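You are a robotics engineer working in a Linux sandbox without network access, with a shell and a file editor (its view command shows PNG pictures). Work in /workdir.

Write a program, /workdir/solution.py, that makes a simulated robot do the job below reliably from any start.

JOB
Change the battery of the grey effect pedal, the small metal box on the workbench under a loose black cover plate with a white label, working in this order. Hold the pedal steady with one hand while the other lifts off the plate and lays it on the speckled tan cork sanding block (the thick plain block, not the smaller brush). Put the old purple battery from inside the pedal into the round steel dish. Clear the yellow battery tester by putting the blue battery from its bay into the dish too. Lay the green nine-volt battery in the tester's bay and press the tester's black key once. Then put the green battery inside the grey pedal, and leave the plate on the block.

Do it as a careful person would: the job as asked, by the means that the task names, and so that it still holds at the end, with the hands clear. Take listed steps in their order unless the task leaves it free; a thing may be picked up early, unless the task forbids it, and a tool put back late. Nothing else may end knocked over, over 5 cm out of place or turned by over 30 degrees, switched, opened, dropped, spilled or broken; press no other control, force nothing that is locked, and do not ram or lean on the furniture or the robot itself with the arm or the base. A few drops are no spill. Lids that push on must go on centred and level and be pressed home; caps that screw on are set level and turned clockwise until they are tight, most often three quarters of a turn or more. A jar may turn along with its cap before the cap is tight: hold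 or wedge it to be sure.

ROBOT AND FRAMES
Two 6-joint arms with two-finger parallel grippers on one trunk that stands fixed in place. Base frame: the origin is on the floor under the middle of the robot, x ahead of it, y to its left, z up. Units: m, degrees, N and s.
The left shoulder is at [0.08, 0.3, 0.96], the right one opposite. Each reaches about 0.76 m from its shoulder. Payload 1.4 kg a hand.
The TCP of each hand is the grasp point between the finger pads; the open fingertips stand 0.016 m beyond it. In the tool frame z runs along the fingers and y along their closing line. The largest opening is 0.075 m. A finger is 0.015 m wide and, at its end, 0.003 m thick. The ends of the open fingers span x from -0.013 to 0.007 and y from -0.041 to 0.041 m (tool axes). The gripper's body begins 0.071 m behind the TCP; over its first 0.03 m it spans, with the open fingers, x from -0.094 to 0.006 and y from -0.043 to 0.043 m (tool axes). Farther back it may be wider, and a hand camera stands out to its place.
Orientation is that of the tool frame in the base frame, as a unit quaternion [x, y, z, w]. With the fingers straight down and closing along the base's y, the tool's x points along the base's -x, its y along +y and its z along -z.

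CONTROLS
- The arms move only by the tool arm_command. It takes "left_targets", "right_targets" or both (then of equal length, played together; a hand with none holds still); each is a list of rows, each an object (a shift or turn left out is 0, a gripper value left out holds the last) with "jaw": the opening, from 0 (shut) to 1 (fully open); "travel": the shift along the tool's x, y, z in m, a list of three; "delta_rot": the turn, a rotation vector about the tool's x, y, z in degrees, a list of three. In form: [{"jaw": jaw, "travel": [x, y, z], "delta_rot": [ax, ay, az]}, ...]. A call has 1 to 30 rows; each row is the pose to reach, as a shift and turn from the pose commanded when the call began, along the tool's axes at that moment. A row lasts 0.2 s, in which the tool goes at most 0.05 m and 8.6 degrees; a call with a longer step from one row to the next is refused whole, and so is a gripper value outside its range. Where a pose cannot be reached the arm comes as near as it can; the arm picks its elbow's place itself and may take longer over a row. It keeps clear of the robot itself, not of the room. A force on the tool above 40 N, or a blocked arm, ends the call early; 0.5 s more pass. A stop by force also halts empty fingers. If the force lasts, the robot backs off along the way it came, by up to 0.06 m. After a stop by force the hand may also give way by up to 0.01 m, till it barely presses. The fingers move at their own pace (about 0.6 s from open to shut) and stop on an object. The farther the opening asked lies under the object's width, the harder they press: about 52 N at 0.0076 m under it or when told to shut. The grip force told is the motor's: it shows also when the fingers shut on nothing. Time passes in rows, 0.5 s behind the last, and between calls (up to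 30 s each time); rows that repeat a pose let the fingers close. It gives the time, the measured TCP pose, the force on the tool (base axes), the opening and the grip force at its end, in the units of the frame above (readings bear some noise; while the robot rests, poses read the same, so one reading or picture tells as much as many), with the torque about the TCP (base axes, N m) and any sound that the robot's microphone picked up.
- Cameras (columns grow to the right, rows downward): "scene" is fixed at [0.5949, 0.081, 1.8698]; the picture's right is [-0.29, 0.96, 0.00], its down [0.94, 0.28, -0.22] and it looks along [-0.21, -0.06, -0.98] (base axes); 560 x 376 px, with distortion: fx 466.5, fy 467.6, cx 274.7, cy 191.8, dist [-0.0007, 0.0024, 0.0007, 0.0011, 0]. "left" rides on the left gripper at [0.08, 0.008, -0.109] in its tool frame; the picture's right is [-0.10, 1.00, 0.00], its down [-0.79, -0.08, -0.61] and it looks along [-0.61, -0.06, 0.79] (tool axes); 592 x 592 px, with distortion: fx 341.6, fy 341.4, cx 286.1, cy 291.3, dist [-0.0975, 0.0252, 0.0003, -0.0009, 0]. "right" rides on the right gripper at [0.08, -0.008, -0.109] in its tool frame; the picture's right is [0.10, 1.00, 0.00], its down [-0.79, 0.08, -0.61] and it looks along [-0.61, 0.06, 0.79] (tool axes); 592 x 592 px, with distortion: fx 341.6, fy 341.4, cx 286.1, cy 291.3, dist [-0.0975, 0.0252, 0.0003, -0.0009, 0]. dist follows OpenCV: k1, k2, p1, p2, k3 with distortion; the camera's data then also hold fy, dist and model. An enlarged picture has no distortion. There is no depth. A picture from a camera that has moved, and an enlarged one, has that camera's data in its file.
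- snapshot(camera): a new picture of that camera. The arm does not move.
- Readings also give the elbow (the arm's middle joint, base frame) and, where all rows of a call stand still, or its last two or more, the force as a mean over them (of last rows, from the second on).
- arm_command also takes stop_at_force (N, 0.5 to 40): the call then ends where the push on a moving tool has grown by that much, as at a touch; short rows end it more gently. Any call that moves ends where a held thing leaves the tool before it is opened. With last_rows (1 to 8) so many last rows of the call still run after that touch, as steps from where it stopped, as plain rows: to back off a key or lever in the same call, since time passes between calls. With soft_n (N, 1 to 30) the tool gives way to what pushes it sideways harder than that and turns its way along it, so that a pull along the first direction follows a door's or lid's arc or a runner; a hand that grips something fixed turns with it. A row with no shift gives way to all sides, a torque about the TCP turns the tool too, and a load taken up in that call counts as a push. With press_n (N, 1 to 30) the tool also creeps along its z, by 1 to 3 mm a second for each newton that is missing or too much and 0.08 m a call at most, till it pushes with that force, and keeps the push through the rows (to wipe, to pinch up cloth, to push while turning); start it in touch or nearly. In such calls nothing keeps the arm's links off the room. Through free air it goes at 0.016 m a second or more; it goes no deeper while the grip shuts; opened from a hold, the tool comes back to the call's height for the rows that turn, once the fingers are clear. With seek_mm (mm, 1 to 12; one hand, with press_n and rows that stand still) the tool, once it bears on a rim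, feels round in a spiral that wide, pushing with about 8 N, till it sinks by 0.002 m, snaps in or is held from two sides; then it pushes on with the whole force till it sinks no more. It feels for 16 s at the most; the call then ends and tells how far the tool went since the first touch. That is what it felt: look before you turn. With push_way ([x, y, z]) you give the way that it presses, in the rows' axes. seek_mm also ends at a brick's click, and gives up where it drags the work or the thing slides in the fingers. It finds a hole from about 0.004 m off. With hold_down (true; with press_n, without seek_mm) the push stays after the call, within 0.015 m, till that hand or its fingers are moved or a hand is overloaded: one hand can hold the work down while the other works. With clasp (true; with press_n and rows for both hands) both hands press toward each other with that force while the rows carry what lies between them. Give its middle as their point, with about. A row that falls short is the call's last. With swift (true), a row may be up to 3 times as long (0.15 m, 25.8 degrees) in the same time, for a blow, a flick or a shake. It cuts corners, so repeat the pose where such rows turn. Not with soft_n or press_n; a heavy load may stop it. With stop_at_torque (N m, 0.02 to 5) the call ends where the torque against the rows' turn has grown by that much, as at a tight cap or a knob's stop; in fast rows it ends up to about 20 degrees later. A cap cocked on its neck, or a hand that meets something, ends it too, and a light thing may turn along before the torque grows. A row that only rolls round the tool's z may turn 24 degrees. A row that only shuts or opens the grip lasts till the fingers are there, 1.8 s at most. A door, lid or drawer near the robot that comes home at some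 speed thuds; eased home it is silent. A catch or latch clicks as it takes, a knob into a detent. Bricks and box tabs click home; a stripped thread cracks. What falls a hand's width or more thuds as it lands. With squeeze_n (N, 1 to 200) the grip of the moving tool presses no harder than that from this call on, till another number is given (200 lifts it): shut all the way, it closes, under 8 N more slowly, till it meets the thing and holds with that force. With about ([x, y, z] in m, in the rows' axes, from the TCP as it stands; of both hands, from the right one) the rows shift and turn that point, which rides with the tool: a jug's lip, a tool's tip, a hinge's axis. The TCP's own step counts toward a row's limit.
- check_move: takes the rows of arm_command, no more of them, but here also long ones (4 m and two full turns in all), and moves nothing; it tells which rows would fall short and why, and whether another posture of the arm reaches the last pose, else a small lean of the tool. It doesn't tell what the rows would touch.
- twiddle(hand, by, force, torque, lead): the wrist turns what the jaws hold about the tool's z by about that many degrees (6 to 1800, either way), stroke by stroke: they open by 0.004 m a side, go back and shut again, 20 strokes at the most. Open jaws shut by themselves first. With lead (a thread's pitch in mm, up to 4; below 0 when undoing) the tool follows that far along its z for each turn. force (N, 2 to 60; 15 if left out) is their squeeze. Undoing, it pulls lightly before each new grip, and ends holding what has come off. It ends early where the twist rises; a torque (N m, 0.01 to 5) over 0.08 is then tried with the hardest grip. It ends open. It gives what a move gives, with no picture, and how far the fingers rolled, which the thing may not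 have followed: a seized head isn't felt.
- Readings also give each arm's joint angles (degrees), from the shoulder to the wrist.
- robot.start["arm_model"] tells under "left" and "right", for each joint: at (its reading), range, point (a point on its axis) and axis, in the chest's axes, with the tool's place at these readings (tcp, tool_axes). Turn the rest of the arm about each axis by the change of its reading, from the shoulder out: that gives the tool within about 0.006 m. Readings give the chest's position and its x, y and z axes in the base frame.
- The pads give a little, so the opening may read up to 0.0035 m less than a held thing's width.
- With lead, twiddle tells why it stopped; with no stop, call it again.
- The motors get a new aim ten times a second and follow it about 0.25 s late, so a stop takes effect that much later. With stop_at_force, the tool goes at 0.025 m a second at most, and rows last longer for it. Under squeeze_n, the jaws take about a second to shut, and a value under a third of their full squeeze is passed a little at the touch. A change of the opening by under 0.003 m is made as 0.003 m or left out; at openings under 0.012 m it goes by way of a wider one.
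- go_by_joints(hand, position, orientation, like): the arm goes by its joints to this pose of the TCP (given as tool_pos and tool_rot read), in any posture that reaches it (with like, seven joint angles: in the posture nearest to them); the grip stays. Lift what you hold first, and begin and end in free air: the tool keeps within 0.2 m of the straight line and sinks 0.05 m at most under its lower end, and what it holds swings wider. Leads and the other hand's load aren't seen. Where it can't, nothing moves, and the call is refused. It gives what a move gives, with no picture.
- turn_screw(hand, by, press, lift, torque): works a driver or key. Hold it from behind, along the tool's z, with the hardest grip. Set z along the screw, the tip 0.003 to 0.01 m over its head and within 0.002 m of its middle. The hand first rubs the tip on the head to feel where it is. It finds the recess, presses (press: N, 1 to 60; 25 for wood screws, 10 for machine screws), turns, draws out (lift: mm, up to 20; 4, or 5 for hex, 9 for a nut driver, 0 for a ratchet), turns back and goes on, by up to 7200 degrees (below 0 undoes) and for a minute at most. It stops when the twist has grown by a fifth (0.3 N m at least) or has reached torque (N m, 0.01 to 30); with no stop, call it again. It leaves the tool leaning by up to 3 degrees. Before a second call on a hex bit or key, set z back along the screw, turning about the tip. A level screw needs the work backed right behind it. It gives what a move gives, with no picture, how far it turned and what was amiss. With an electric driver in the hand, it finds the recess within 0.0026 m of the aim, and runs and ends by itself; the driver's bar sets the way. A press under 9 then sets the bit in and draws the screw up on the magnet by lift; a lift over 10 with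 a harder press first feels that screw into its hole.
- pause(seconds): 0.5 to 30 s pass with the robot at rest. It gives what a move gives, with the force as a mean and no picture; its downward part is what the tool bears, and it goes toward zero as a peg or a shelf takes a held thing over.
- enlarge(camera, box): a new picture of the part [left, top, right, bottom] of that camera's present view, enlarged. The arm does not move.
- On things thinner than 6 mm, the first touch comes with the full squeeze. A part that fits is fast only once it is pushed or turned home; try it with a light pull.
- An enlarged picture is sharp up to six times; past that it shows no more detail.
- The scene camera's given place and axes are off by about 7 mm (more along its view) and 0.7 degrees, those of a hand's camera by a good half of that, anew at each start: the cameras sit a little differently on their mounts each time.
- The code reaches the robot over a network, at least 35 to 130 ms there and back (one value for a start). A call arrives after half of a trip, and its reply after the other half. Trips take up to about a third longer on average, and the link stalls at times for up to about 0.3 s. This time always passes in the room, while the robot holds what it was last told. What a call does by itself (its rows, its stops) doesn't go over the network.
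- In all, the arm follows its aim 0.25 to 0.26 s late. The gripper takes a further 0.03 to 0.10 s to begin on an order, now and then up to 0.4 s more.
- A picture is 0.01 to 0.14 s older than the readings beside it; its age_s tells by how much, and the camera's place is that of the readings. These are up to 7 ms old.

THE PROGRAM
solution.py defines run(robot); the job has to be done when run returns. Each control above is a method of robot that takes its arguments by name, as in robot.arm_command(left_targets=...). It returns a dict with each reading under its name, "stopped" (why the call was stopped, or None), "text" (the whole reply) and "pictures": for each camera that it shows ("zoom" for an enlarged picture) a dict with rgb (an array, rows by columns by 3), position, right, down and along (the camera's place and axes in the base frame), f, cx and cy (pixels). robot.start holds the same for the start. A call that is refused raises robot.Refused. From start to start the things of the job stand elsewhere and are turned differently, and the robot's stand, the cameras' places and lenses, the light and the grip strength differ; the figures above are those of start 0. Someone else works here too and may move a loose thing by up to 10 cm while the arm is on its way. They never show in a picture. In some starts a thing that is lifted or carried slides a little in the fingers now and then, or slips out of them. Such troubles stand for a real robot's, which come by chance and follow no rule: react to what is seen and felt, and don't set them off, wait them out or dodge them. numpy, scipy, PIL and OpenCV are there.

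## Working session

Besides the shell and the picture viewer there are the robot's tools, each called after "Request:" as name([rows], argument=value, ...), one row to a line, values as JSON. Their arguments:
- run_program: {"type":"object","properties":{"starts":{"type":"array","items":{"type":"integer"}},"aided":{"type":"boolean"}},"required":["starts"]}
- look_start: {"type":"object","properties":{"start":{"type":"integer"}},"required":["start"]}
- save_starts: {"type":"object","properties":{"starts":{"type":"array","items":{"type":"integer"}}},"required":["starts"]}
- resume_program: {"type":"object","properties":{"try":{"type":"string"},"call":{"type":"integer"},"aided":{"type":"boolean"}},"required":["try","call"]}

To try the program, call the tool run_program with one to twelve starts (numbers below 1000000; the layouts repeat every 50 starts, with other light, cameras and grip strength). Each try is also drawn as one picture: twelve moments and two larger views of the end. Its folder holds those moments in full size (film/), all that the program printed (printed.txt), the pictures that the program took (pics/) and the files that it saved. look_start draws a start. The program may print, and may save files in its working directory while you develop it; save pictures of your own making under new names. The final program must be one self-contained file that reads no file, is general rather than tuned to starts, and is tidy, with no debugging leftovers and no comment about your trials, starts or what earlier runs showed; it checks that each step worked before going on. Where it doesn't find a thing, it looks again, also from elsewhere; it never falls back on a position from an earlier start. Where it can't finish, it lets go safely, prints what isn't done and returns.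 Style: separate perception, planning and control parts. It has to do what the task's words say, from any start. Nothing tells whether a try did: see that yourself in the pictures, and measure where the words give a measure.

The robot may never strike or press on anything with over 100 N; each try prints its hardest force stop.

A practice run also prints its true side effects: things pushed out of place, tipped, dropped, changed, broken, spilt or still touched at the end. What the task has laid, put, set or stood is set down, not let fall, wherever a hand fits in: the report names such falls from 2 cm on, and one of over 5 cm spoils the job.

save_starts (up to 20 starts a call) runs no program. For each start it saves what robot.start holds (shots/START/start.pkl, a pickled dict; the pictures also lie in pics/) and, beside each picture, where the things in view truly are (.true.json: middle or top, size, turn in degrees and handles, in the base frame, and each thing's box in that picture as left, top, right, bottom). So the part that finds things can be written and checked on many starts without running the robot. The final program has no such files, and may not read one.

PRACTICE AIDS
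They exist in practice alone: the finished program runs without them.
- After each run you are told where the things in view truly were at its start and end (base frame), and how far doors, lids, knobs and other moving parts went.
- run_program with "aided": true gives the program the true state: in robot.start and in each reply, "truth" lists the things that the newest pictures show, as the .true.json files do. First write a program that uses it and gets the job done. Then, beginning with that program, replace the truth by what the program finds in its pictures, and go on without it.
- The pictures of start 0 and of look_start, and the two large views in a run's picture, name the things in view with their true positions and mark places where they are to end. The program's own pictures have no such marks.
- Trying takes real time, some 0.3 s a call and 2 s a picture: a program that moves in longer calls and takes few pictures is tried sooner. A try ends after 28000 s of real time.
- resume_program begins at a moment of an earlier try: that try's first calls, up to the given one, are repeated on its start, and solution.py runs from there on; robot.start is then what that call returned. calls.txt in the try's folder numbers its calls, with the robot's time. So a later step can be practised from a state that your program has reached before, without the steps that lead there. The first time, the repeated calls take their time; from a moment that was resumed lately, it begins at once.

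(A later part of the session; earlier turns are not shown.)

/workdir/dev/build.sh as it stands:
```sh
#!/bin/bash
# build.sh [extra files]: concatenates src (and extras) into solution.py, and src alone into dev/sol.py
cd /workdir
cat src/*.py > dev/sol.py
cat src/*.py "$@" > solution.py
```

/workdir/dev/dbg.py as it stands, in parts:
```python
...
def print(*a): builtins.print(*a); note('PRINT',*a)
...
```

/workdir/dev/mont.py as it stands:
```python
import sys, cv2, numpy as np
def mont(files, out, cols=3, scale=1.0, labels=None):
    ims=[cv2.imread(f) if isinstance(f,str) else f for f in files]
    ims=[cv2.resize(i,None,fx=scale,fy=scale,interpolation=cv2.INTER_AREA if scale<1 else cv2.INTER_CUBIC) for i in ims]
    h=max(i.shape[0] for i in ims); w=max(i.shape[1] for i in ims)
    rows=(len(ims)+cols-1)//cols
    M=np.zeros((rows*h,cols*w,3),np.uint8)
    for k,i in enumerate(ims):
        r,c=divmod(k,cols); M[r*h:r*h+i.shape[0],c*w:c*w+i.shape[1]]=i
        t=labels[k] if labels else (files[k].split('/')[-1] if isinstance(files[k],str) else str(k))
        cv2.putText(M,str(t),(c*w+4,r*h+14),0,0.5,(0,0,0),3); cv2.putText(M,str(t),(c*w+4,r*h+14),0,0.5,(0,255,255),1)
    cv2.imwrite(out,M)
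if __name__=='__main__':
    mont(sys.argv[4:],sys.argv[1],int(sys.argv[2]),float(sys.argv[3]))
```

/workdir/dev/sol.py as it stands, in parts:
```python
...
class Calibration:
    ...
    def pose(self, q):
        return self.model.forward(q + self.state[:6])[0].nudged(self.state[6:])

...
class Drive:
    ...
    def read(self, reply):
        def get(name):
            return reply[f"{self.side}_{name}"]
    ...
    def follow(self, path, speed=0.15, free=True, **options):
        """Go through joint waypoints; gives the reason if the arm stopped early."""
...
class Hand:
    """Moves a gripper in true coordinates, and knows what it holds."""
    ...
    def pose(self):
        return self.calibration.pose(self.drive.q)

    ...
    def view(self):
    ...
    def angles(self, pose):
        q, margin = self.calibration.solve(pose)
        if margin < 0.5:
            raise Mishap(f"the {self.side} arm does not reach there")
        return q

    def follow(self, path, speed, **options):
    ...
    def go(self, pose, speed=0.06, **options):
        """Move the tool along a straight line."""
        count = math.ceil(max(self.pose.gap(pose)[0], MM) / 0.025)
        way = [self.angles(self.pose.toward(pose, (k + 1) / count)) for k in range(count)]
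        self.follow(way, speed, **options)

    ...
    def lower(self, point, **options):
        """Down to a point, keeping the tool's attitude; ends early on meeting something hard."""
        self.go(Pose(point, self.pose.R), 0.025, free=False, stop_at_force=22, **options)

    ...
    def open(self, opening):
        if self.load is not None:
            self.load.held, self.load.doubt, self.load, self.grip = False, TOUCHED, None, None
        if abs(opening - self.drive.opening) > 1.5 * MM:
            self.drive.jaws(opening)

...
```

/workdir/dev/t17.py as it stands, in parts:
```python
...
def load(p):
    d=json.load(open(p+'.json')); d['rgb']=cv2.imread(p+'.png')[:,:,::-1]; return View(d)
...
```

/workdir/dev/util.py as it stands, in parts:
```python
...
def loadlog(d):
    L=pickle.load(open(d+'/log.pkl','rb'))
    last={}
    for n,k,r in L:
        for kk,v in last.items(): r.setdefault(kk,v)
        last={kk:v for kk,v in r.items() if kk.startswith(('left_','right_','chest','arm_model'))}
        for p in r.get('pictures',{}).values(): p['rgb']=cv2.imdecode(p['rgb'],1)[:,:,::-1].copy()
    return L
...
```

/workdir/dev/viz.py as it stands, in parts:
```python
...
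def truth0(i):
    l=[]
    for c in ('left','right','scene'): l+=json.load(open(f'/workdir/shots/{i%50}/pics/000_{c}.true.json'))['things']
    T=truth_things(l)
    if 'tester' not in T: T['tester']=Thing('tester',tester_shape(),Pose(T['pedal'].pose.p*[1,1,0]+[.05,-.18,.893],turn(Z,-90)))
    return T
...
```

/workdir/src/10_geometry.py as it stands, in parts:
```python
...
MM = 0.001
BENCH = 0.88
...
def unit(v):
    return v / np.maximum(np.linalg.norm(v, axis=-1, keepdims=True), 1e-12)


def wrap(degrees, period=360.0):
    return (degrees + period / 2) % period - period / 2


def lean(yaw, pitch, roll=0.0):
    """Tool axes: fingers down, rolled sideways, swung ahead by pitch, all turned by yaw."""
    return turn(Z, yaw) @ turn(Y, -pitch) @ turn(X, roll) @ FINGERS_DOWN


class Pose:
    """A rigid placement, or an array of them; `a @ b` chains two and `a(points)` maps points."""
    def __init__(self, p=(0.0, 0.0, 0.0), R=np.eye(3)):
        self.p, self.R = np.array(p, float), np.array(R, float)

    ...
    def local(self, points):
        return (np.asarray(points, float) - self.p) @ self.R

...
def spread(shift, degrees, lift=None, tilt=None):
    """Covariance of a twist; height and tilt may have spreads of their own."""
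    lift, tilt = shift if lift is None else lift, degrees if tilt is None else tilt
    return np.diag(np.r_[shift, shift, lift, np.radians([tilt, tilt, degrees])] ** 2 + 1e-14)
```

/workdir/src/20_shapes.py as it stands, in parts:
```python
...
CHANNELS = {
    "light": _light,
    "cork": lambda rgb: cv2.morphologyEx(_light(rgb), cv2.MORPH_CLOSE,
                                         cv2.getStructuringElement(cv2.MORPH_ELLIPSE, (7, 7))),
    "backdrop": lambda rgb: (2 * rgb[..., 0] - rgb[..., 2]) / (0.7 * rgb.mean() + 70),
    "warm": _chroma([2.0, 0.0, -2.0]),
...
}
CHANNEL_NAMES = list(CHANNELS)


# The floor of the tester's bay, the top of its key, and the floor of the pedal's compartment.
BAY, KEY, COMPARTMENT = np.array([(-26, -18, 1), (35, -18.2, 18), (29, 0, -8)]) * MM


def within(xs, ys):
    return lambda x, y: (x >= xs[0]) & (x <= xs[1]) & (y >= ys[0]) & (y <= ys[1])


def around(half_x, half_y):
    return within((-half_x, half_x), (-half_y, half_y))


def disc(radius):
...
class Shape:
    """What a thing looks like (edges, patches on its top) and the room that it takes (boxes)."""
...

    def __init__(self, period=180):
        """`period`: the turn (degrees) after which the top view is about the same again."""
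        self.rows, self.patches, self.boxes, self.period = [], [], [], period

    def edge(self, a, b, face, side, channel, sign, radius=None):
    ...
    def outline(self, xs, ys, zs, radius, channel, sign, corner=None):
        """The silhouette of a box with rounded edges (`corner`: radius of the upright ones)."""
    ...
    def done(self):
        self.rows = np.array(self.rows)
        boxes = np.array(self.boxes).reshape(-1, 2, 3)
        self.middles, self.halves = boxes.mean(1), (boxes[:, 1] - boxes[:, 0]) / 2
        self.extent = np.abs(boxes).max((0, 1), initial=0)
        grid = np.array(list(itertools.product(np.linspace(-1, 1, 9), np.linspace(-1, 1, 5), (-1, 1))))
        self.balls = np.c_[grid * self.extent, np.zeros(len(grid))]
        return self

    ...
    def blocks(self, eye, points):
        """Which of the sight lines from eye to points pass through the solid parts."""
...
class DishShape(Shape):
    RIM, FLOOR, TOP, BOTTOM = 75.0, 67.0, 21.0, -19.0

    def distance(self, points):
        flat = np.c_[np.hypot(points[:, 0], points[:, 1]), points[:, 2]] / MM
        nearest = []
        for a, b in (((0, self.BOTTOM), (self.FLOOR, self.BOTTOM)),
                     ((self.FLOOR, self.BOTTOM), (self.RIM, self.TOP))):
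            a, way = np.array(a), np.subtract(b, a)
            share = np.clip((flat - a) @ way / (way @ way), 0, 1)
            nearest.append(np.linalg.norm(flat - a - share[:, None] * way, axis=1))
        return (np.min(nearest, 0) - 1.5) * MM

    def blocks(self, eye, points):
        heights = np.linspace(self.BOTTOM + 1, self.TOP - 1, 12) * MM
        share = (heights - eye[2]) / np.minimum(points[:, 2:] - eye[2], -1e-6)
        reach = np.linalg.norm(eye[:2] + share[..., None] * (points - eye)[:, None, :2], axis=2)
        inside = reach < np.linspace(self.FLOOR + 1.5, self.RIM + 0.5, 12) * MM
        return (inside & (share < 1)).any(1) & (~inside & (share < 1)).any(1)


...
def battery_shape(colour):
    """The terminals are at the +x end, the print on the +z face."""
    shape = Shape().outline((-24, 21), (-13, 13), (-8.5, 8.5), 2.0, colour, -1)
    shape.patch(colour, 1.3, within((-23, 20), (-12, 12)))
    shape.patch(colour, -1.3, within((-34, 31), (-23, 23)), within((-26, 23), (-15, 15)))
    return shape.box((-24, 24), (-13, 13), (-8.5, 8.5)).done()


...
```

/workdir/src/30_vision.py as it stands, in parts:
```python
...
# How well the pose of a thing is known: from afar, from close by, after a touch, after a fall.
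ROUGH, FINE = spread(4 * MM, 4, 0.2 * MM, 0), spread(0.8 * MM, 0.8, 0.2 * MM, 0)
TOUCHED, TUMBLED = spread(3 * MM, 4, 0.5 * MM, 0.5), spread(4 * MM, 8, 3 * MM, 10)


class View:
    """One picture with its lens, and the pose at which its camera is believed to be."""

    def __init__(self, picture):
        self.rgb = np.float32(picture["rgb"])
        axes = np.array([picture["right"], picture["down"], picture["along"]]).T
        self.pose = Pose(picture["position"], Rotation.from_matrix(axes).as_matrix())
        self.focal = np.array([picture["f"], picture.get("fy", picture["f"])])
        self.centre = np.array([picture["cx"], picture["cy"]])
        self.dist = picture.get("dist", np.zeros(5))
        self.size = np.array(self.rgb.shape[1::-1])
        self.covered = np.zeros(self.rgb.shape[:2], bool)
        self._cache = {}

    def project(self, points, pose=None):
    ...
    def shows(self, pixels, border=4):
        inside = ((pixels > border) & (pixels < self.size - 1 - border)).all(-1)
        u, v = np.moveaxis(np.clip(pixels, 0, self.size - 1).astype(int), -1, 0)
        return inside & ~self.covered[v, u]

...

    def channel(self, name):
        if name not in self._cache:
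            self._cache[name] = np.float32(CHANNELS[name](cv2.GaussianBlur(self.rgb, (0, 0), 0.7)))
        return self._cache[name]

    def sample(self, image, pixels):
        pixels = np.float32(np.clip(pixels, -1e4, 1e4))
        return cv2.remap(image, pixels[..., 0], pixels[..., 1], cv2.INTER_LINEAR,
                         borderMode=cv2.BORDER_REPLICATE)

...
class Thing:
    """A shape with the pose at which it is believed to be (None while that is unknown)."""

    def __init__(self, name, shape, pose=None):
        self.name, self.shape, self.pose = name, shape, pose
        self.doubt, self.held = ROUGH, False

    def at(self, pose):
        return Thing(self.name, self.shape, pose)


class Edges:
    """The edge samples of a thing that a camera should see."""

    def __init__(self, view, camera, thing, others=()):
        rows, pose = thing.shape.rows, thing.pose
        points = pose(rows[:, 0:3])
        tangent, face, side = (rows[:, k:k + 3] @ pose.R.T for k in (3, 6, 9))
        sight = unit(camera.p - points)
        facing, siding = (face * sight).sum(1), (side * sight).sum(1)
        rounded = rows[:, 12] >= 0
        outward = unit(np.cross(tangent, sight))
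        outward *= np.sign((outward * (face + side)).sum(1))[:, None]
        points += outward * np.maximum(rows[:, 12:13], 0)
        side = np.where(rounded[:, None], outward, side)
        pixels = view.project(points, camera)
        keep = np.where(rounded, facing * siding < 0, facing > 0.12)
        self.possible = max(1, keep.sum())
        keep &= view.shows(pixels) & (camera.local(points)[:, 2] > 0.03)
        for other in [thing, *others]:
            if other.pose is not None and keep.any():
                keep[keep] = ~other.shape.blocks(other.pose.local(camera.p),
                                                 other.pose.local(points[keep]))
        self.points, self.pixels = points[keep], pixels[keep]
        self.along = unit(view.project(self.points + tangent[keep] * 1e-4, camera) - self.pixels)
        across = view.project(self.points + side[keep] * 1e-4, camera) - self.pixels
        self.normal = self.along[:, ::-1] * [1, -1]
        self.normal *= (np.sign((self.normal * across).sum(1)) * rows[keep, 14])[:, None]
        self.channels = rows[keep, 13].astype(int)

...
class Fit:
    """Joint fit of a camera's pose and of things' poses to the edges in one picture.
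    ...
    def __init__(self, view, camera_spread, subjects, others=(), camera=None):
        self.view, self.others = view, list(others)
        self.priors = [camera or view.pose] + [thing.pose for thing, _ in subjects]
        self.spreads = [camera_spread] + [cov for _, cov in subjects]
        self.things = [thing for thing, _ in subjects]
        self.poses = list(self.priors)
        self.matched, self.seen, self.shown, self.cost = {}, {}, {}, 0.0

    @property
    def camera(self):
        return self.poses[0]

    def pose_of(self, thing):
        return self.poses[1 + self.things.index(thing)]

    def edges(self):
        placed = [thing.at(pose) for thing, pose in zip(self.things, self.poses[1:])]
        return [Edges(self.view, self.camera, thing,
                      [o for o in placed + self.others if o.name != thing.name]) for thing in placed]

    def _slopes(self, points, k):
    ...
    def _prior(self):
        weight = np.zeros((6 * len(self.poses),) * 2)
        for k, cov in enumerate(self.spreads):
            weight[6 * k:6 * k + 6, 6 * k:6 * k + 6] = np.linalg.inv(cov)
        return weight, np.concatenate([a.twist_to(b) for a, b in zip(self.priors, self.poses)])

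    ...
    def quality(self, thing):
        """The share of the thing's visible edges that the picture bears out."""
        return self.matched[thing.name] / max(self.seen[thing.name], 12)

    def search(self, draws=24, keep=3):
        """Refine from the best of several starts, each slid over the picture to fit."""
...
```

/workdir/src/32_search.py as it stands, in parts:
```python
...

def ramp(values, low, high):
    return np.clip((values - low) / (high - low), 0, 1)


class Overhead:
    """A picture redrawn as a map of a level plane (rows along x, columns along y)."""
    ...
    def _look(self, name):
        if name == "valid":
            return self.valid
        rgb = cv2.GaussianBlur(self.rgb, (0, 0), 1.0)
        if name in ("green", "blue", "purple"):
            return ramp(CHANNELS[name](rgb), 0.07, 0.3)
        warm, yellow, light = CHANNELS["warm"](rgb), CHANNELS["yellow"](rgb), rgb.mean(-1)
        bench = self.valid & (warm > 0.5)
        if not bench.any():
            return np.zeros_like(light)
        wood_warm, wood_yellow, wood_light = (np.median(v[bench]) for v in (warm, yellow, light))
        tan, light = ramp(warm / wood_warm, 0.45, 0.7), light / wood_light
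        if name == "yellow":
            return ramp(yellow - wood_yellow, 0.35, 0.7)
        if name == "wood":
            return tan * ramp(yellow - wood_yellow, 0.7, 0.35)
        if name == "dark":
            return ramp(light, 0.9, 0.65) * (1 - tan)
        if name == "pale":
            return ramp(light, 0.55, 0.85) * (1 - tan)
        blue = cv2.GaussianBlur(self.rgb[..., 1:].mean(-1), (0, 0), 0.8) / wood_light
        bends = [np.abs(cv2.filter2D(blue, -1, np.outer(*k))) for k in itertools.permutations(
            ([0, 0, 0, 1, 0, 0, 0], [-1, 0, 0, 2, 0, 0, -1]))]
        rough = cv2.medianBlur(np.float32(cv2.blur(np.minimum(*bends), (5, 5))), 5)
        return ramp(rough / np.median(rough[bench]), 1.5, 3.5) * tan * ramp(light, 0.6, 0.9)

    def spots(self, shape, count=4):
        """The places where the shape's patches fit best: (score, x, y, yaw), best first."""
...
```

View /workdir/view/a.png

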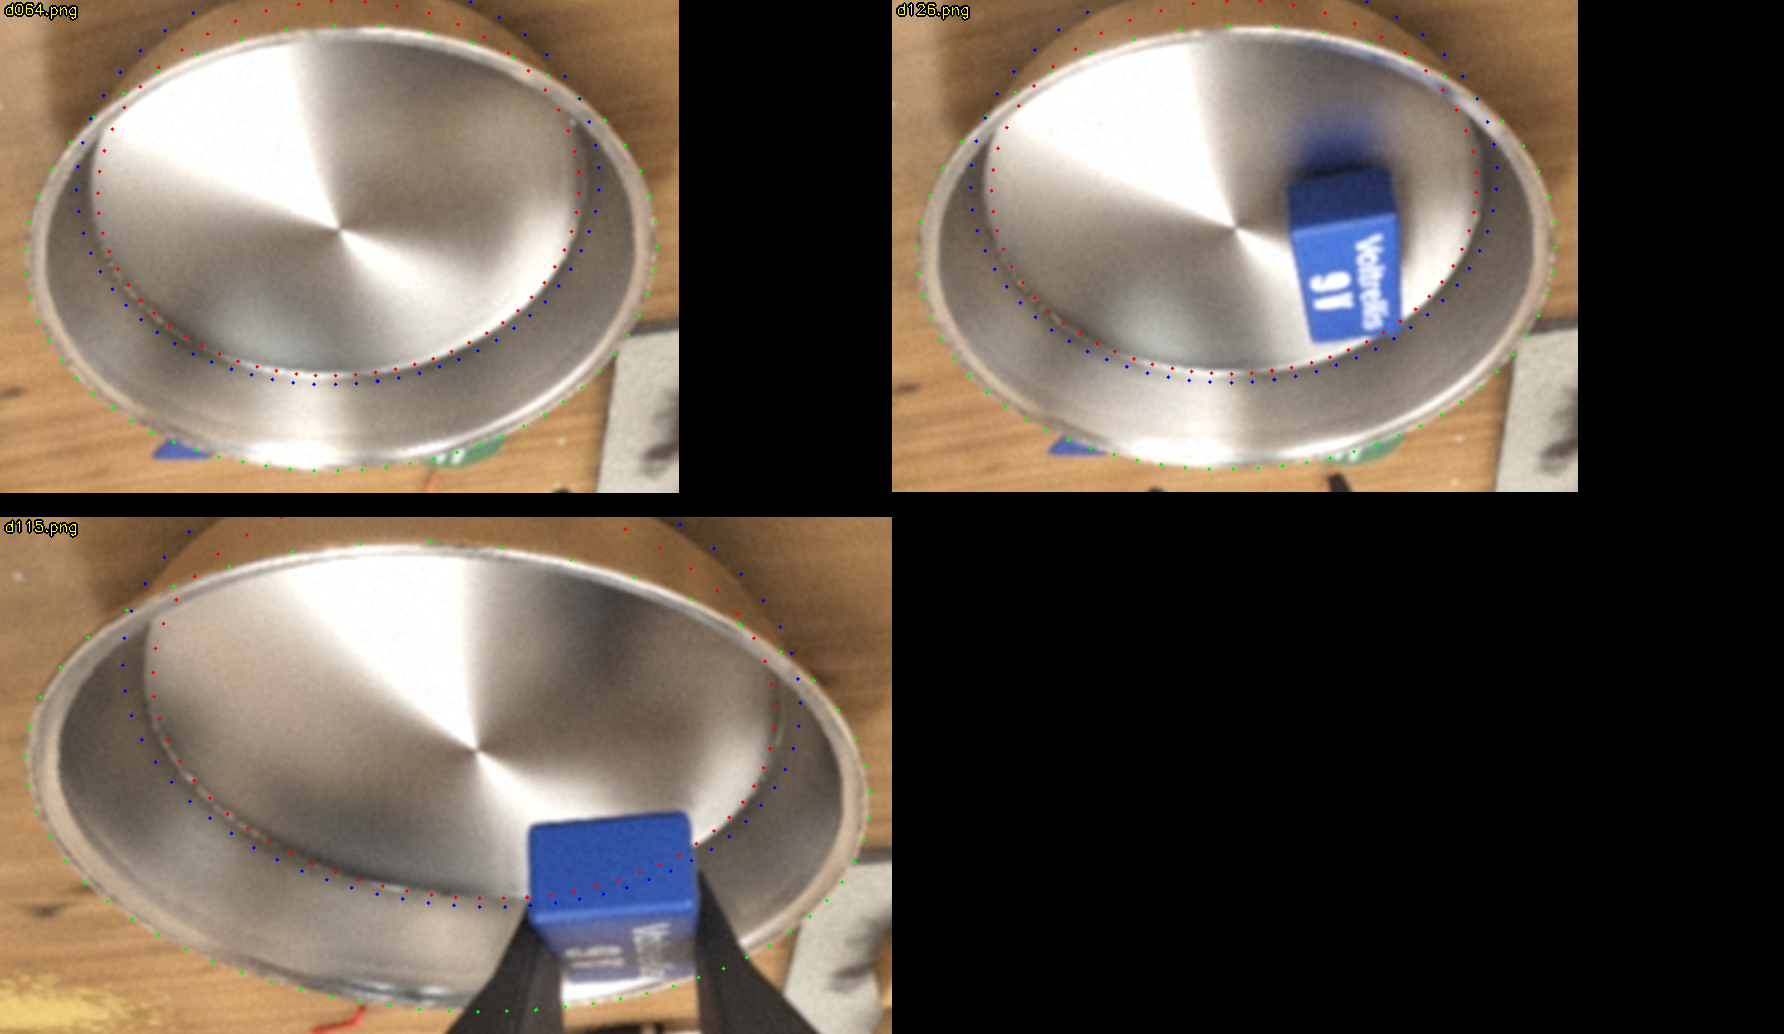

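```bash
cd /workdir; ls runs; sed -n '97p;217p;180p' runs/010_start0/calls.txt; grep -n "#217\|#97 " runs/010_start0/trace.txt; for d in runs/00*; do echo $d $(ls $d | grep -c pkl); done; python3 - <<'E'
import sys,glob; sys.path.insert(0,'dev')
from util import *
for d in sorted(glob.glob('runs/00*')):
    try: L=pickle.load(open(d+'/log.pkl','rb'))
    except Exception: continue
    for i,(n,k,r) in enumerate(L):
        if 'stop_at_force' in k or r.get('stopped'): print(d,i,{a:b for a,b in k.items() if 'targ' not in a},r.get('stopped'),'|',r['text'][:500].replace('\n',' ; '))
E
```

```text
003_start0
004_start0
005_start27
005_start37
005_start4
006_start4
007_start0
008_start0
008_start13
008_start5
009_start0
010_start0
97 174.6 s arm_command
180 304.3 s arm_command
217 362.7 s arm_command
145:   #97 t=175 left rows=12  [608.3 228.  917.2] w=25.2 g=35 F= [ 5.8 -1.5  3.2] left joints allow a turn about the tool's z of=[130.0, -110.0]
331:   #217 t=363 right rows=12  [545.7  30.  943.5] w=43.8 g=36 F= [1.  2.  3.5] right joints allow a turn about the tool's z of=[90.0, -150.0]
runs/003_start0 0
runs/004_start0 1
runs/005_start27 1
runs/005_start37 1
runs/005_start4 1
runs/006_start4 1
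runs/007_start0 1
runs/008_start0 1
runs/008_start13 1
runs/008_start5 1
runs/009_start0 1
```

```bash
cd /workdir; cat > dev/e7.py <<'E'

np.set_printoptions(suppress=True,precision=1,linewidth=200)
def run(robot):
    h=Hand(robot,'right'); out=open('out.txt','w')
    def show(tag,full=False):
        r=h.drive.reply; print(tag,h.pose.p*1e3,'F',h.drive.force,'stopped',r['stopped'],'lag',h.drive.lag,'t',r['clock'],[(k,v) for k,v in r.items() if k not in('text','pictures','truth') and not k.startswith(('left_','right_','chest','right j','clock','stopped'))],file=out,flush=True)
        if full: print(r['text'],file=out)
    h.go(Pose((0.28,-0.3,1.0),lean(0,4)),0.12); h.open(0)
    for x,pitch in ((0.45,15),(0.55,35)):
        h.go(Pose((x,-0.3,0.96),lean(-0,pitch)),0.12)
        for k,(f,depth) in enumerate(((22,0.875),(22,0.885),(10,0.875),(6,0.875),(None,0.885))):
            h.go(Pose((x,-0.3,0.92),lean(0,pitch))); show('above')
            q=[h.angles(Pose((x,-0.3,z),lean(0,pitch))) for z in (0.90,depth)]
            h.drive.follow(q,0.025,free=False,**({'stop_at_force':f} if f else {})); show(f'down f={f} to {depth}',k in(0,3) and x<.5)
E
dev/build.sh dev/e7.py
```

```text
(no output)
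```

Request:
run_program(starts=[0], aided=true)

```text
start 0: the program ran to its end; ended at 52 s after 24 calls; force stops 0; side effects: none; picture: runs/011_start0/film.png
truly, at the start (base frame, m): grey effect pedal middle [0.52, 0.03, 0.904], turned 0.0 degrees; pedal base plate middle [0.495, 0.036, 0.929], turned 0.0 degrees; sanding block middle [0.441, 0.136, 0.895], turned -158.0 degrees; old nine-volt battery middle [0.548, 0.029, 0.904], turned -90.0 degrees; steel parts dish middle [0.6, 0.2, 0.901], turned -90.0 degrees; blue nine-volt battery middle [0.552, -0.125, 0.902], turned -90.0 degrees; green nine-volt battery middle [0.449, -0.07, 0.888], turned 104.0 degrees; tester bay top [0.552, -0.123, 0.894], turned -90.0 degrees; battery test key middle [0.552, -0.185, 0.909], slid to -0.0 (shut 0.0, open 0.002); battery tester middle [0.57, -0.15, 0.893], turned -90.0 degrees; grey pedal jack middle [0.496, -0.009, 0.902], turned to 0.0 degrees (shut 0.0, open 8.0); top bench drawer middle [0.585, -0.57, 0.76], slid to 0.0 (shut 0.0, open 0.36); pot holding block middle [0.725, 0.355, 0.895], turned -90.0 degrees; volume pot middle [0.725, 0.37, 0.903], turned -90.0 degrees; desoldering wick middle [0.741, 0.214, 0.884], turned -20.0 degrees; red plectrum middle [0.714, 0.145, 0.881], turned -60.0 degrees
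truly, at the end (base frame, m): grey effect pedal middle [0.52, 0.03, 0.904], turned 0.0 degrees; pedal base plate middle [0.495, 0.036, 0.929], turned 0.0 degrees; sanding block middle [0.441, 0.136, 0.895], turned -158.0 degrees; old nine-volt battery middle [0.548, 0.029, 0.904], turned -90.0 degrees; steel parts dish middle [0.6, 0.2, 0.901], turned -90.0 degrees; blue nine-volt battery middle [0.552, -0.125, 0.902], turned -90.0 degrees; green nine-volt battery middle [0.449, -0.07, 0.888], turned 104.0 degrees; tester bay top [0.552, -0.123, 0.894], turned -90.0 degrees; battery test key middle [0.552, -0.185, 0.909], slid to -0.0 (shut 0.0, open 0.002); battery tester middle [0.57, -0.15, 0.893], turned -90.0 degrees; spare guitar neck middle [0.728, -0.409, 0.89], turned -90.0 degrees; white scratchplate middle [0.902, -0.27, 0.881], turned -90.0 degrees; soft cleaning sponge middle [0.91, -0.485, 0.895]; pot holding block middle [0.725, 0.355, 0.895], turned -90.0 degrees; volume pot middle [0.725, 0.37, 0.903], turned -90.0 degrees; desoldering wick middle [0.741, 0.214, 0.884], turned -20.0 degrees
truly, parts that move: battery test key slides from 0 (shut) to 2 (open) mm: -0 at the start, -0 to -0 on the way, -0 at the end; grey pedal jack turns from 0 (shut) to 8 (open) degrees: 0 at the start, 0 to 0 on the way, 0 at the end; top bench drawer slides from 0 (shut) to 360 (open) mm: 0 at the start, 0 to 0 on the way, 0 at the end; second bench drawer slides from 0 (shut) to 360 (open) mm: 0 at the start, 0 to 0 on the way, 0 at the end
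```

```bash
cd /workdir; cut -c1-260 runs/011_start0/out.txt
```

```text
above [ 450.6 -300.2  919.9] F [0.6 0.4 1.6] stopped None lag [ 0.2  0.6  0.2 -0.3  0.2 -0.1] t 9.3 []
down f=22 to 0.875 [ 451.2 -299.6  893.9] F [ 1.8 -0.5 12.5] stopped None lag [ 0.1  2.1  2.5 -3.5  0.1  0.2] t 12.2 []
clock: 12.2
left_tool_pos: [0.3069, 0.3006, 0.885]
left_tool_rot: [0.005, 1.0, 0.004, 0.004]
left_contact_force: [0.0, 0.3, 0.8]
left_wrist_torque: [0.0, -0.03, 0.02]
left_gripper_width: 0.075
left_gripper_force: 0.2
left_joint angles: [0.3, 7.8, 0.0, 118.3, 53.5, 90.5, -0.3]
left_elbow: [0.116, 0.3, 1.2221]
right_tool_pos: [0.4512, -0.2996, 0.8939]
right_tool_rot: [-0.001, 0.991, 0.0, 0.135]
right_contact_force: [1.8, -0.5, 12.5]
right_wrist_torque: [0.04, 0.06, -0.01]
right_gripper_width: 0.0
right_gripper_force: 40.0
right_joint angles: [0.1, 23.5, 0.0, 95.1, 45.8, 90.0, -0.1]
right_elbow: [0.1851, -0.3, 1.2021]
right joints allow a turn about the tool's z of: [120.0, -120.0]
chest position: [-0.0002, 0.0002, 0.96]
chest axes: [[1.0, 0.0, 0.0003], [0.0, 1.0, -0.0001], [-0.0003, 0.0001, 1.0]]
above [ 449.  -300.9  913.8] F [ 0.2  0.2 -2.2] stopped None lag [ 0.1 -0.7 -0.8  0.5  0.   0.1] t 14.0 []
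down f=22 to 0.885 [ 451.3 -299.8  894.2] F [ 2.5 -0.8  7.9] stopped None lag [ 0.2  1.2  1.5 -2.   0.  -0.1] t 16.9 []
above [ 450.4 -299.6  917.9] F [ 2.4 -0.1 -3.3] stopped None lag [ 0.1 -0.9 -0.4  0.2  0.2 -0.2] t 18.6 []
down f=10 to 0.875 [ 448.3 -300.6  895.4] F [-1.8  0.1  0.3] stopped stopped in row 10 (right hand): the force on the tool changed by as much as was asked; the commanded pose now lies on the row's line, as far along as the tool got lag [ 0.  -0.1 -0.2 -0.   0.
above [ 451.1 -300.4  917.1] F [ 0.9 -0.1 -2. ] stopped None lag [ 0.  -1.4 -0.1  0.1 -0.2  0.3] t 23.0 []
down f=6 to 0.875 [ 451.3 -300.   909.7] F [ 0.8 -0.1 -0.4] stopped stopped in row 4 (right hand): the force on the tool changed by as much as was asked; the commanded pose now lies on the row's line, as far along as the tool got lag [ 0.  -0.6  0.1 -0.1  0.  
clock: 24.4
left_tool_pos: [0.3069, 0.3006, 0.8851]
left_tool_rot: [0.005, 1.0, 0.004, 0.004]
left_contact_force: [-0.5, -0.5, 0.4]
left_wrist_torque: [-0.03, -0.01, 0.0]
left_gripper_width: 0.075
left_gripper_force: 0.0
left_joint angles: [0.3, 7.8, 0.0, 118.3, 53.5, 90.5, -0.3]
left_elbow: [0.116, 0.3, 1.2221]
right_tool_pos: [0.4513, -0.3, 0.9097]
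right_tool_rot: [0.0, 0.992, -0.001, 0.13]
right_contact_force: [0.8, -0.1, -0.4]
right_wrist_torque: [-0.03, 0.0, 0.01]
right_gripper_width: 0.0
right_gripper_force: 39.8
right_joint angles: [0.0, 23.3, 0.0, 91.6, 50.1, 90.1, 0.0]
right_elbow: [0.185, -0.3, 1.202]
right joints allow a turn about the tool's z of: [120.0, -120.0]
chest position: [0.0, 0.0001, 0.96]
chest axes: [[1.0, 0.0, 0.0], [0.0, 1.0, 0.0], [0.0, 0.0, 1.0]]
stopped in row 4 (right hand): the force on the tool changed by as much as was asked; the commanded pose now lies on the row's line, as far along as the tool got
above [ 449.6 -300.2  920. ] F [ 0.2 -0.5 -1.8] stopped None lag [-0.  -0.8 -0.8  0.6 -0.1 -0.1] t 25.4 []
down f=None to 0.885 [ 451.8 -299.6  894.5] F [ 2.5 -0.3  6.1] stopped None lag [ 0.2  1.1  0.9 -1.   0.3 -0.1] t 28.2 []
above [ 549.6 -299.8  922.5] F [ 0.1 -0.6  1.4] stopped None lag [ 0.   1.  -0.6  0.6  0.3 -0.3] t 32.5 []
down f=22 to 0.875 [ 551.  -299.   891.5] F [-0.6 -0.3 10.3] stopped None lag [-0.   2.2  1.2 -2.1  0.3 -0.3] t 35.7 []
above [ 550.4 -300.7  916. ] F [-0.1  0.5 -2.4] stopped None lag [-0.  -1.1 -0.4  0.4  0.3 -0.3] t 37.5 []
down f=22 to 0.885 [ 551.3 -298.7  892. ] F [-0.1  0.   4.9] stopped None lag [ 0.   0.8  0.6 -0.6  0.3 -0.3] t 40.5 []
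above [ 549.9 -300.4  919. ] F [ 0.8  0.5 -2.2] stopped None lag [-0.1 -0.7 -1.   1.   0.3 -0.3] t 42.2 []
down f=10 to 0.875 [ 551.  -299.5  892.3] F [-1.7  0.8  0.5] stopped stopped in row 12 (right hand): the force on the tool changed by as much as was asked; the commanded pose now lies on the row's line, as far along as the tool got lag [ 0.  -0.2 -0.5  0.5  0.
above [ 548.9 -300.   916.6] F [-0.5 -0.7 -2.7] stopped None lag [-0.1 -0.9 -1.3  1.1  0.1 -0.3] t 47.5 []
down f=6 to 0.875 [ 549.  -300.3  915.8] F [-1.7  0.1  0.3] stopped stopped in row 1 (right hand): the force on the tool changed by as much as was asked; the commanded pose now lies on the row's line, as far along as the tool got lag [ 0.  -0.3 -0.8  0.7  0.  
above [ 548.6 -299.4  917.6] F [-2.1 -0.6 -2.1] stopped None lag [-0.  -0.8 -1.3  0.9 -0.2 -0.1] t 49.5 []
down f=None to 0.885 [ 552.3 -300.8  891.9] F [ 2.7 -0.3  4.4] stopped None lag [-0.1  0.4  0.8 -0.9 -0.2  0.2] t 52.0 []
```

```bash
cd /workdir; cp -r src /tmp/src_v1; python3 - <<'E'
import re
def sub(path,a,b,count=1):
    s=open(path).read(); assert a in s,(path,a); open(path,'w').write(s.replace(a,b,count))
g='src/10_geometry.py'
sub(g,'''def wrap(degrees''','''def ramp(values, low, high):
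    return np.clip((values - low) / (high - low), 0, 1)


def wrap(degrees''')
p='src/20_shapes.py'
sub(p,'''CHANNEL_NAMES = list(CHANNELS)

''','''CHANNEL_NAMES = list(CHANNELS)

# The bench's wood (red, green, blue), and each battery's range of hue and least saturation.
WOOD = np.array([1.25, 1.0, 0.71])
TINTS = {"green": (128, 190, 0.10), "blue": (205, 237, 0.22), "purple": (243, 320, 0.15)}


def tint(rgb, colour):
    """How much each pixel has of a battery's colour, from 0 to 1."""
    hue, saturation, value = np.moveaxis(cv2.cvtColor(rgb, cv2.COLOR_RGB2HSV), -1, 0)
    low, high, least = TINTS[colour]
    return (ramp(saturation * value / (value + 12), 0.6 * least, 1.4 * least)
            * ramp(hue, low - 5, low + 5) * ramp(hue, high + 5, high - 5))

''')
sub(p,'''    def __init__(self, period=180):
        """`period`: the turn (degrees) after which the top view is about the same again."""
        self.rows, self.patches, self.boxes, self.period = [], [], [], period
''','''    def __init__(self, period=180, colour=None):
        """`period`: the turn (degrees) after which the top view is about the same again."""
        self.period, self.colour = period, colour
        self.rows, self.patches, self.boxes = [], [], []
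        self.middles = self.halves = self.extent = self.foot = self.balls = None
''')
sub(p,'''        self.extent = np.abs(boxes).max((0, 1), initial=0)
''','''        self.extent, self.foot = np.abs(boxes).max((0, 1), initial=0), -boxes[..., 2].min(initial=0)
''')
sub(p,'''    RIM, FLOOR, TOP, BOTTOM = 75.0, 67.0, 21.0, -19.0

    def distance(self, points):
        flat = np.c_[np.hypot(points[:, 0], points[:, 1]), points[:, 2]] / MM
        nearest = []
        for a, b in (((0, self.BOTTOM), (self.FLOOR, self.BOTTOM)),
                     ((self.FLOOR, self.BOTTOM), (self.RIM, self.TOP))):
            a, way = np.array(a), np.subtract(b, a)
            share = np.clip((flat - a) @ way / (way @ way), 0, 1)
            nearest.append(np.linalg.norm(flat - a - share[:, None] * way, axis=1))
        return (np.min(nearest, 0) - 1.5) * MM
''','''    RIM, FLOOR, TOP, BOTTOM, WALL = 75.0, 62.0, 21.0, -7.5, 5.0

    def distance(self, points):
        flat, half = np.c_[np.hypot(points[:, 0], points[:, 1]), points[:, 2]] / MM, self.WALL / 2
        section = np.array([(0, self.BOTTOM - half), (self.FLOOR + half, self.BOTTOM - half),
                            (self.RIM - half, self.TOP - half)])
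        nearest = []
        for a, way in zip(section, np.diff(section, axis=0)):
            share = np.clip((flat - a) @ way / (way @ way), 0, 1)
            nearest.append(np.linalg.norm(flat - a - share[:, None] * way, axis=1))
        return (np.min(nearest, 0) - half) * MM
''')
sub(p,"np.linspace(self.FLOOR + 1.5, self.RIM + 0.5, 12)","np.linspace(self.FLOOR + 1.5, self.RIM - 3, 12)")
sub(p,"shape = Shape().outline((-24, 21), (-13, 13), (-8.5, 8.5), 2.0, colour, -1)","shape = Shape(colour=colour).outline((-24, 21), (-13, 13), (-8.5, 8.5), 2.0, colour, -1)")
v='src/30_vision.py'
sub(v,'''ROUGH, FINE = spread(4 * MM, 4, 0.2 * MM, 0), spread(0.8 * MM, 0.8, 0.2 * MM, 0)
TOUCHED, TUMBLED = spread(3 * MM, 4, 0.5 * MM, 0.5), spread(4 * MM, 8, 3 * MM, 10)
''','''ROUGH, FINE = spread(4 * MM, 4, 0, 0), spread(0.8 * MM, 0.8, 0, 0)
TOUCHED, TUMBLED = spread(3 * MM, 4, 0.3 * MM, 0.3), spread(5 * MM, 10, 4 * MM, 14)
''')
sub(v,'''    def __init__(self, picture):
        self.rgb = np.float32(picture["rgb"])
''','''    def __init__(self, picture, gains=1.0):
        self.rgb = np.float32(picture["rgb"] * gains)
''')
sub(v,'''    def channel(self, name):''','''    def balance(self):
        """Take the colour cast out of the picture, going by the bench's wood; gives the gains."""
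        bench = np.mgrid[0.36:0.7:0.005, -0.4:0.4:0.005, BENCH:1].reshape(3, -1).T
        pixels = self.project(bench)
        u, v = pixels[self.shows(pixels)].astype(int).T
        ratios = self.rgb[v, u] / np.maximum(self.rgb[v, u, 1:2], 1)
        wood = ratios[(ratios[:, 0] - ratios[:, 2] > 0.15) & (self.rgb[v, u, 1] > 50)]
        gains = np.clip(WOOD / np.median(wood, 0), 0.86, 1.16) if len(wood) > 200 else np.ones(3)
        self.rgb, self._cache = np.float32(self.rgb * gains), {}
        return gains

    def channel(self, name):''')
sub(v,'''    def __init__(self, name, shape, pose=None):
        self.name, self.shape, self.pose = name, shape, pose
        self.doubt, self.held = ROUGH, False

    def at(self, pose):
        return Thing(self.name, self.shape, pose)
''','''    def __init__(self, name, shape, pose=None):
        self.name, self.shape, self.pose = name, shape, pose
        self.doubt, self.held, self.fell = ROUGH, False, False

    @property
    def measured(self):
        return self.pose is not None and self.doubt[0, 0] < (2 * MM) ** 2

    def at(self, pose):
        return Thing(self.name, self.shape, pose)


def in_sight(view, camera, points, things):
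    """Which of the points are in the picture and not hidden by one of the things."""
    keep = view.shows(view.project(points, camera)) & (camera.local(points)[:, 2] > 0.03)
    for thing in things:
        if keep.any():
            keep[keep] = ~thing.shape.blocks(thing.pose.local(camera.p), thing.pose.local(points[keep]))
    return keep
''')
sub(v,'''        pixels = view.project(points, camera)
        keep = np.where(rounded, facing * siding < 0, facing > 0.12)
        self.possible = max(1, keep.sum())
        keep &= view.shows(pixels) & (camera.local(points)[:, 2] > 0.03)
        for other in [thing, *others]:
            if other.pose is not None and keep.any():
                keep[keep] = ~other.shape.blocks(other.pose.local(camera.p),
                                                 other.pose.local(points[keep]))
        self.points, self.pixels = points[keep], pixels[keep]
''','''        keep = np.where(rounded, facing * siding < 0, facing > 0.12)
        self.possible = max(1, keep.sum())
        keep[keep] = in_sight(view, camera, points[keep], [thing, *others])
        self.points, self.pixels = points[keep], view.project(points[keep], camera)
''')
sub(v,'''        self.matched, self.seen, self.shown, self.cost = {}, {}, {}, 0.0
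''','''        self.matched, self.seen, self.shown, self.cost = {}, {}, {}, 0.0
        self.information = self._prior()[0]
''')
sub(v,'''    def edges(self):
        placed = [thing.at(pose) for thing, pose in zip(self.things, self.poses[1:])]
        return [Edges(self.view, self.camera, thing,
                      [o for o in placed + self.others if o.name != thing.name]) for thing in placed]
''','''    def covariance(self, thing=None):
        """What doubt is left about a thing's pose, or about the camera's."""
        k = 0 if thing is None else 6 + 6 * self.things.index(thing)
        return np.linalg.inv(self.information)[k:k + 6, k:k + 6]

    def _placed(self):
        return [thing.at(pose) for thing, pose in zip(self.things, self.poses[1:])]

    def _beside(self, thing):
        return [other for other in self._placed() + self.others if other.name != thing.name]

    def edges(self):
        return [Edges(self.view, self.camera, thing, self._beside(thing)) for thing in self._placed()]

    def colouring(self, thing):
        """The share of a battery's visible faces that have its colour."""
        grid = np.mgrid[-1:1:13j, -1:1:7j, -1:1:5j].reshape(3, -1).T
        normals = np.where(np.abs(grid) == 1, grid, 0)
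        pose, face = self.pose_of(thing), np.abs(normals).sum(1) == 1
        points = pose(grid[face] * (thing.shape.extent - X * 1.5 * MM) - X * 1.5 * MM)
        facing = np.maximum((normals[face] @ pose.R.T * unit(self.camera.p - points)).sum(1), 0)
        facing *= in_sight(self.view, self.camera, points, self._beside(thing))
        colours = self.view.sample(self.view.rgb, self.view.project(points, self.camera)[None])
        return tint(colours, thing.shape.colour)[0] @ facing / max(facing.sum(), 1.0)
''')
s='src/32_search.py'
sub(s,'''def ramp(values, low, high):
    return np.clip((values - low) / (high - low), 0, 1)


''','')
sub(s,'''        if name in ("green", "blue", "purple"):
            return ramp(CHANNELS[name](rgb), 0.07, 0.3)
''','''        if name in TINTS:
            return tint(rgb, name)
''')
E
cat > dev/t16.py <<'E'
from viz import *
np.set_printoptions(suppress=True,precision=2,linewidth=200)
for i in range(40):
    S=pickle.load(open(f'/workdir/shots/{i}/start.pkl','rb')); T=truth0(i); v=View(S['pictures']['scene']); g=v.balance()
    f=Fit(v,spread(7*MM,.7),[(T[n],spread(0,0)) for n in('plate','tester','block','dish','blue','green')]).search()
    o=[]
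    for n in('blue','green'):
        pts=np.array([(x,y,8.5) for x in np.arange(-20,19,2) for y in range(-10,11,2)])*MM
        px=v.project(T[n].pose(pts),f.camera); c=v.sample(v.rgb,px[None]); h=cv2.cvtColor(c,cv2.COLOR_RGB2HSV)[0]
        k=h[:,1]>np.percentile(h[:,1],40)
        sp=Overhead(v,f.camera,T[n].pose.p[2]+.0085).spots(T[n].shape)
        ok=[np.hypot(*(np.array(s[1:3])-T[n].pose.p[:2]))<.01 for s in sp]
        o.append(f"{n[0]} H{np.median(h[k,0]):.0f} S{100*np.median(h[k,1]):.0f} q{f.quality(T[n]):.2f} c{f.colouring(T[n]):.2f} spot {max([s[0] for s,k in zip(sp,ok) if k],default=0):.2f}/{max([s[0] for s,k in zip(sp,ok) if not k],default=0):.2f}")
    print(i,g,' | '.join(o),' '.join(f'{f.quality(T[n]):.2f}' for n in('plate','tester','block','dish')))
E
dev/build.sh dev/dbg.py; cd dev; python3 t16.py
```

```text
0 [1.01 1.   0.98] b H221 S52 q0.84 c0.72 spot 0.96/0.52 | g H152 S30 q0.82 c0.70 spot 1.01/0.38 0.71 0.78 0.97 0.99
1 [1.02 1.   0.97] b H223 S47 q0.81 c0.68 spot 0.93/0.46 | g H151 S34 q0.87 c0.76 spot 1.10/0.36 0.71 0.82 0.96 0.95
2 [0.99 1.   1.03] b H223 S37 q0.91 c0.68 spot 0.97/0.63 | g H157 S13 q0.75 c0.45 spot 0.63/0.36 0.65 0.79 0.94 0.95
3 [1.05 1.   0.9 ] b H219 S41 q0.91 c0.53 spot 0.84/0.56 | g H143 S27 q0.87 c0.48 spot 0.79/0.53 0.72 0.92 0.87 0.89
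4 [0.98 1.   1.03] b H223 S58 q0.80 c0.84 spot 1.16/0.62 | g H158 S42 q0.93 c0.89 spot 1.25/0.41 0.68 0.72 0.96 0.98
5 [0.96 1.   1.04] b H224 S57 q0.75 c0.81 spot 1.14/0.44 | g H157 S40 q0.88 c0.93 spot 1.18/0.83 0.72 0.75 0.95 0.98
6 [1.02 1.   0.94] b H221 S56 q0.71 c0.75 spot 1.02/0.48 | g H154 S41 q0.94 c0.90 spot 1.19/0.39 0.74 0.79 0.97 0.97
7 [0.94 1.   1.06] b H223 S54 q0.78 c0.85 spot 1.16/0.59 | g H154 S37 q0.92 c0.95 spot 1.19/0.82 0.72 0.67 0.46 0.95
8 [0.97 1.   1.06] b H223 S51 q0.97 c0.79 spot 1.14/0.47 | g H156 S38 q0.88 c0.84 spot 1.25/0.41 0.78 0.88 0.96 0.95
9 [0.99 1.   1.02] b H222 S55 q0.86 c0.80 spot 1.14/0.61 | g H159 S32 q0.93 c0.81 spot 1.21/0.41 0.71 0.83 0.95 0.99
10 [1.03 1.   1.  ] b H222 S51 q0.80 c0.75 spot 1.05/0.61 | g H153 S36 q0.88 c0.76 spot 1.20/0.43 0.67 0.77 0.96 0.98
11 [1.   1.   0.98] b H220 S49 q0.85 c0.75 spot 1.02/0.60 | g H150 S26 q0.90 c0.74 spot 1.08/0.37 0.66 0.79 0.95 0.98
12 [0.89 1.   1.02] b H223 S59 q0.85 c0.82 spot 1.15/0.62 | g H156 S45 q0.94 c0.91 spot 1.26/0.94 0.65 0.77 0.91 0.97
13 [1.03 1.   0.96] b H221 S56 q0.77 c0.76 spot 1.05/0.51 | g H155 S36 q0.94 c0.88 spot 1.21/0.54 0.75 0.76 0.98 0.98
14 [0.98 1.   1.03] b H223 S52 q0.75 c0.82 spot 1.14/0.44 | g H154 S36 q0.90 c0.92 spot 1.18/0.43 0.70 0.74 0.96 0.94
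15 [1.01 1.   1.02] b H222 S53 q0.90 c0.85 spot 1.15/0.44 | g H154 S34 q0.86 c0.98 spot 1.21/0.70 0.72 0.68 0.96 0.95
16 [0.99 1.   0.99] b H222 S55 q0.83 c0.76 spot 1.07/0.54 | g H155 S37 q0.88 c0.80 spot 1.18/0.68 0.74 0.78 0.96 0.98
17 [0.99 1.   1.  ] b H222 S45 q0.89 c0.70 spot 1.05/0.56 | g H155 S30 q0.89 c0.82 spot 1.11/0.77 0.74 0.88 0.96 0.98
18 [1.02 1.   0.98] b H223 S48 q0.89 c0.85 spot 1.13/0.67 | g H160 S33 q0.76 c0.83 spot 1.19/0.39 0.69 0.78 0.93 0.96
19 [0.97 1.   1.07] b H225 S46 q0.89 c0.73 spot 1.07/0.41 | g H153 S34 q0.92 c0.90 spot 1.17/0.65 0.72 0.80 0.91 0.95
20 [1.01 1.   0.95] b H221 S46 q0.73 c0.63 spot 0.94/0.65 | g H154 S37 q0.80 c0.73 spot 1.17/0.73 0.71 0.89 0.96 0.87
21 [1.   1.   1.02] b H223 S53 q0.86 c0.74 spot 1.02/0.41 | g H155 S38 q0.93 c0.77 spot 1.12/0.67 0.77 0.81 0.96 0.98
22 [0.97 1.   1.02] b H223 S59 q0.83 c0.80 spot 1.09/0.62 | g H158 S43 q0.92 c0.84 spot 1.24/0.44 0.66 0.76 0.97 0.98
23 [0.98 1.   0.98] b H223 S55 q0.87 c0.74 spot 1.04/0.51 | g H158 S40 q0.80 c0.81 spot 1.23/0.83 0.76 0.86 0.97 0.96
24 [0.96 1.   1.05] b H224 S51 q0.96 c0.85 spot 1.11/0.66 | g H161 S25 q0.82 c0.74 spot 1.17/0.42 0.66 0.83 0.85 0.96
25 [1.   1.   0.96] b H221 S48 q0.86 c0.73 spot 0.98/0.54 | g H151 S34 q0.90 c0.79 spot 1.13/0.41 0.70 0.81 0.96 0.98
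26 [0.94 1.   1.08] b H223 S57 q0.91 c0.84 spot 0.58/1.13 | g H162 S38 q0.93 c0.72 spot 0.81/0.45 0.78 0.84 0.94 0.98
27 [0.98 1.   0.99] b H222 S56 q0.74 c0.74 spot 1.12/0.50 | g H163 S39 q0.77 c0.83 spot 1.28/0.91 0.77 0.85 0.99 0.95
28 [0.97 1.   1.02] b H223 S52 q0.84 c0.74 spot 1.04/0.57 | g H154 S30 q0.88 c0.77 spot 1.11/0.38 0.69 0.75 0.98 0.97
29 [0.96 1.   1.07] b H223 S60 q0.90 c0.86 spot 1.20/0.44 | g H161 S41 q0.93 c0.78 spot 1.22/0.93 0.77 0.76 0.98 0.96
30 [1.03 1.   0.96] b H221 S57 q0.84 c0.77 spot 1.04/0.63 | g H157 S46 q0.92 c0.85 spot 1.24/0.44 0.65 0.79 0.96 0.99
31 [0.98 1.   1.01] b H223 S58 q0.82 c0.86 spot 1.16/0.64 | g H159 S33 q0.89 c0.80 spot 1.25/0.55 0.63 0.78 0.96 0.98
32 [1. 1. 1.] b H222 S52 q0.90 c0.79 spot 1.09/0.46 | g H154 S36 q0.88 c0.90 spot 1.17/0.44 0.73 0.69 0.96 0.97
33 [0.99 1.   0.97] b H221 S60 q0.84 c0.83 spot 1.16/0.65 | g H157 S42 q0.98 c0.87 spot 1.27/0.47 0.66 0.77 0.96 0.99
34 [0.93 1.   1.05] b H223 S57 q0.80 c0.81 spot 1.13/0.45 | g H157 S44 q0.94 c0.90 spot 1.25/0.78 0.72 0.71 0.98 0.95
35 [0.97 1.   1.04] b H223 S55 q0.93 c0.83 spot 1.15/0.68 | g H158 S46 q0.75 c0.77 spot 1.27/0.44 0.74 0.80 0.94 0.99
36 [1.02 1.   0.97] b H223 S35 q0.85 c0.52 spot 0.84/0.51 | g H148 S32 q0.63 c0.60 spot 1.17/0.61 0.77 0.91 0.92 0.93
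37 [1.06 1.   0.88] b H219 S34 q0.91 c0.51 spot 0.77/0.54 | g H135 S25 q0.63 c0.28 spot 0.74/0.47 0.80 0.87 0.96 0.67
38 [0.95 1.   1.04] b H223 S53 q0.81 c0.77 spot 1.10/0.58 | g H155 S29 q0.84 c0.83 spot 1.16/0.42 0.69 0.78 0.96 0.95
39 [1.13 1.   0.87] b H220 S39 q0.67 c0.55 spot 0.83/0.60 | g H146 S24 q0.73 c0.59 spot 0.93/0.70 0.68 0.92 0.90 0.93
```

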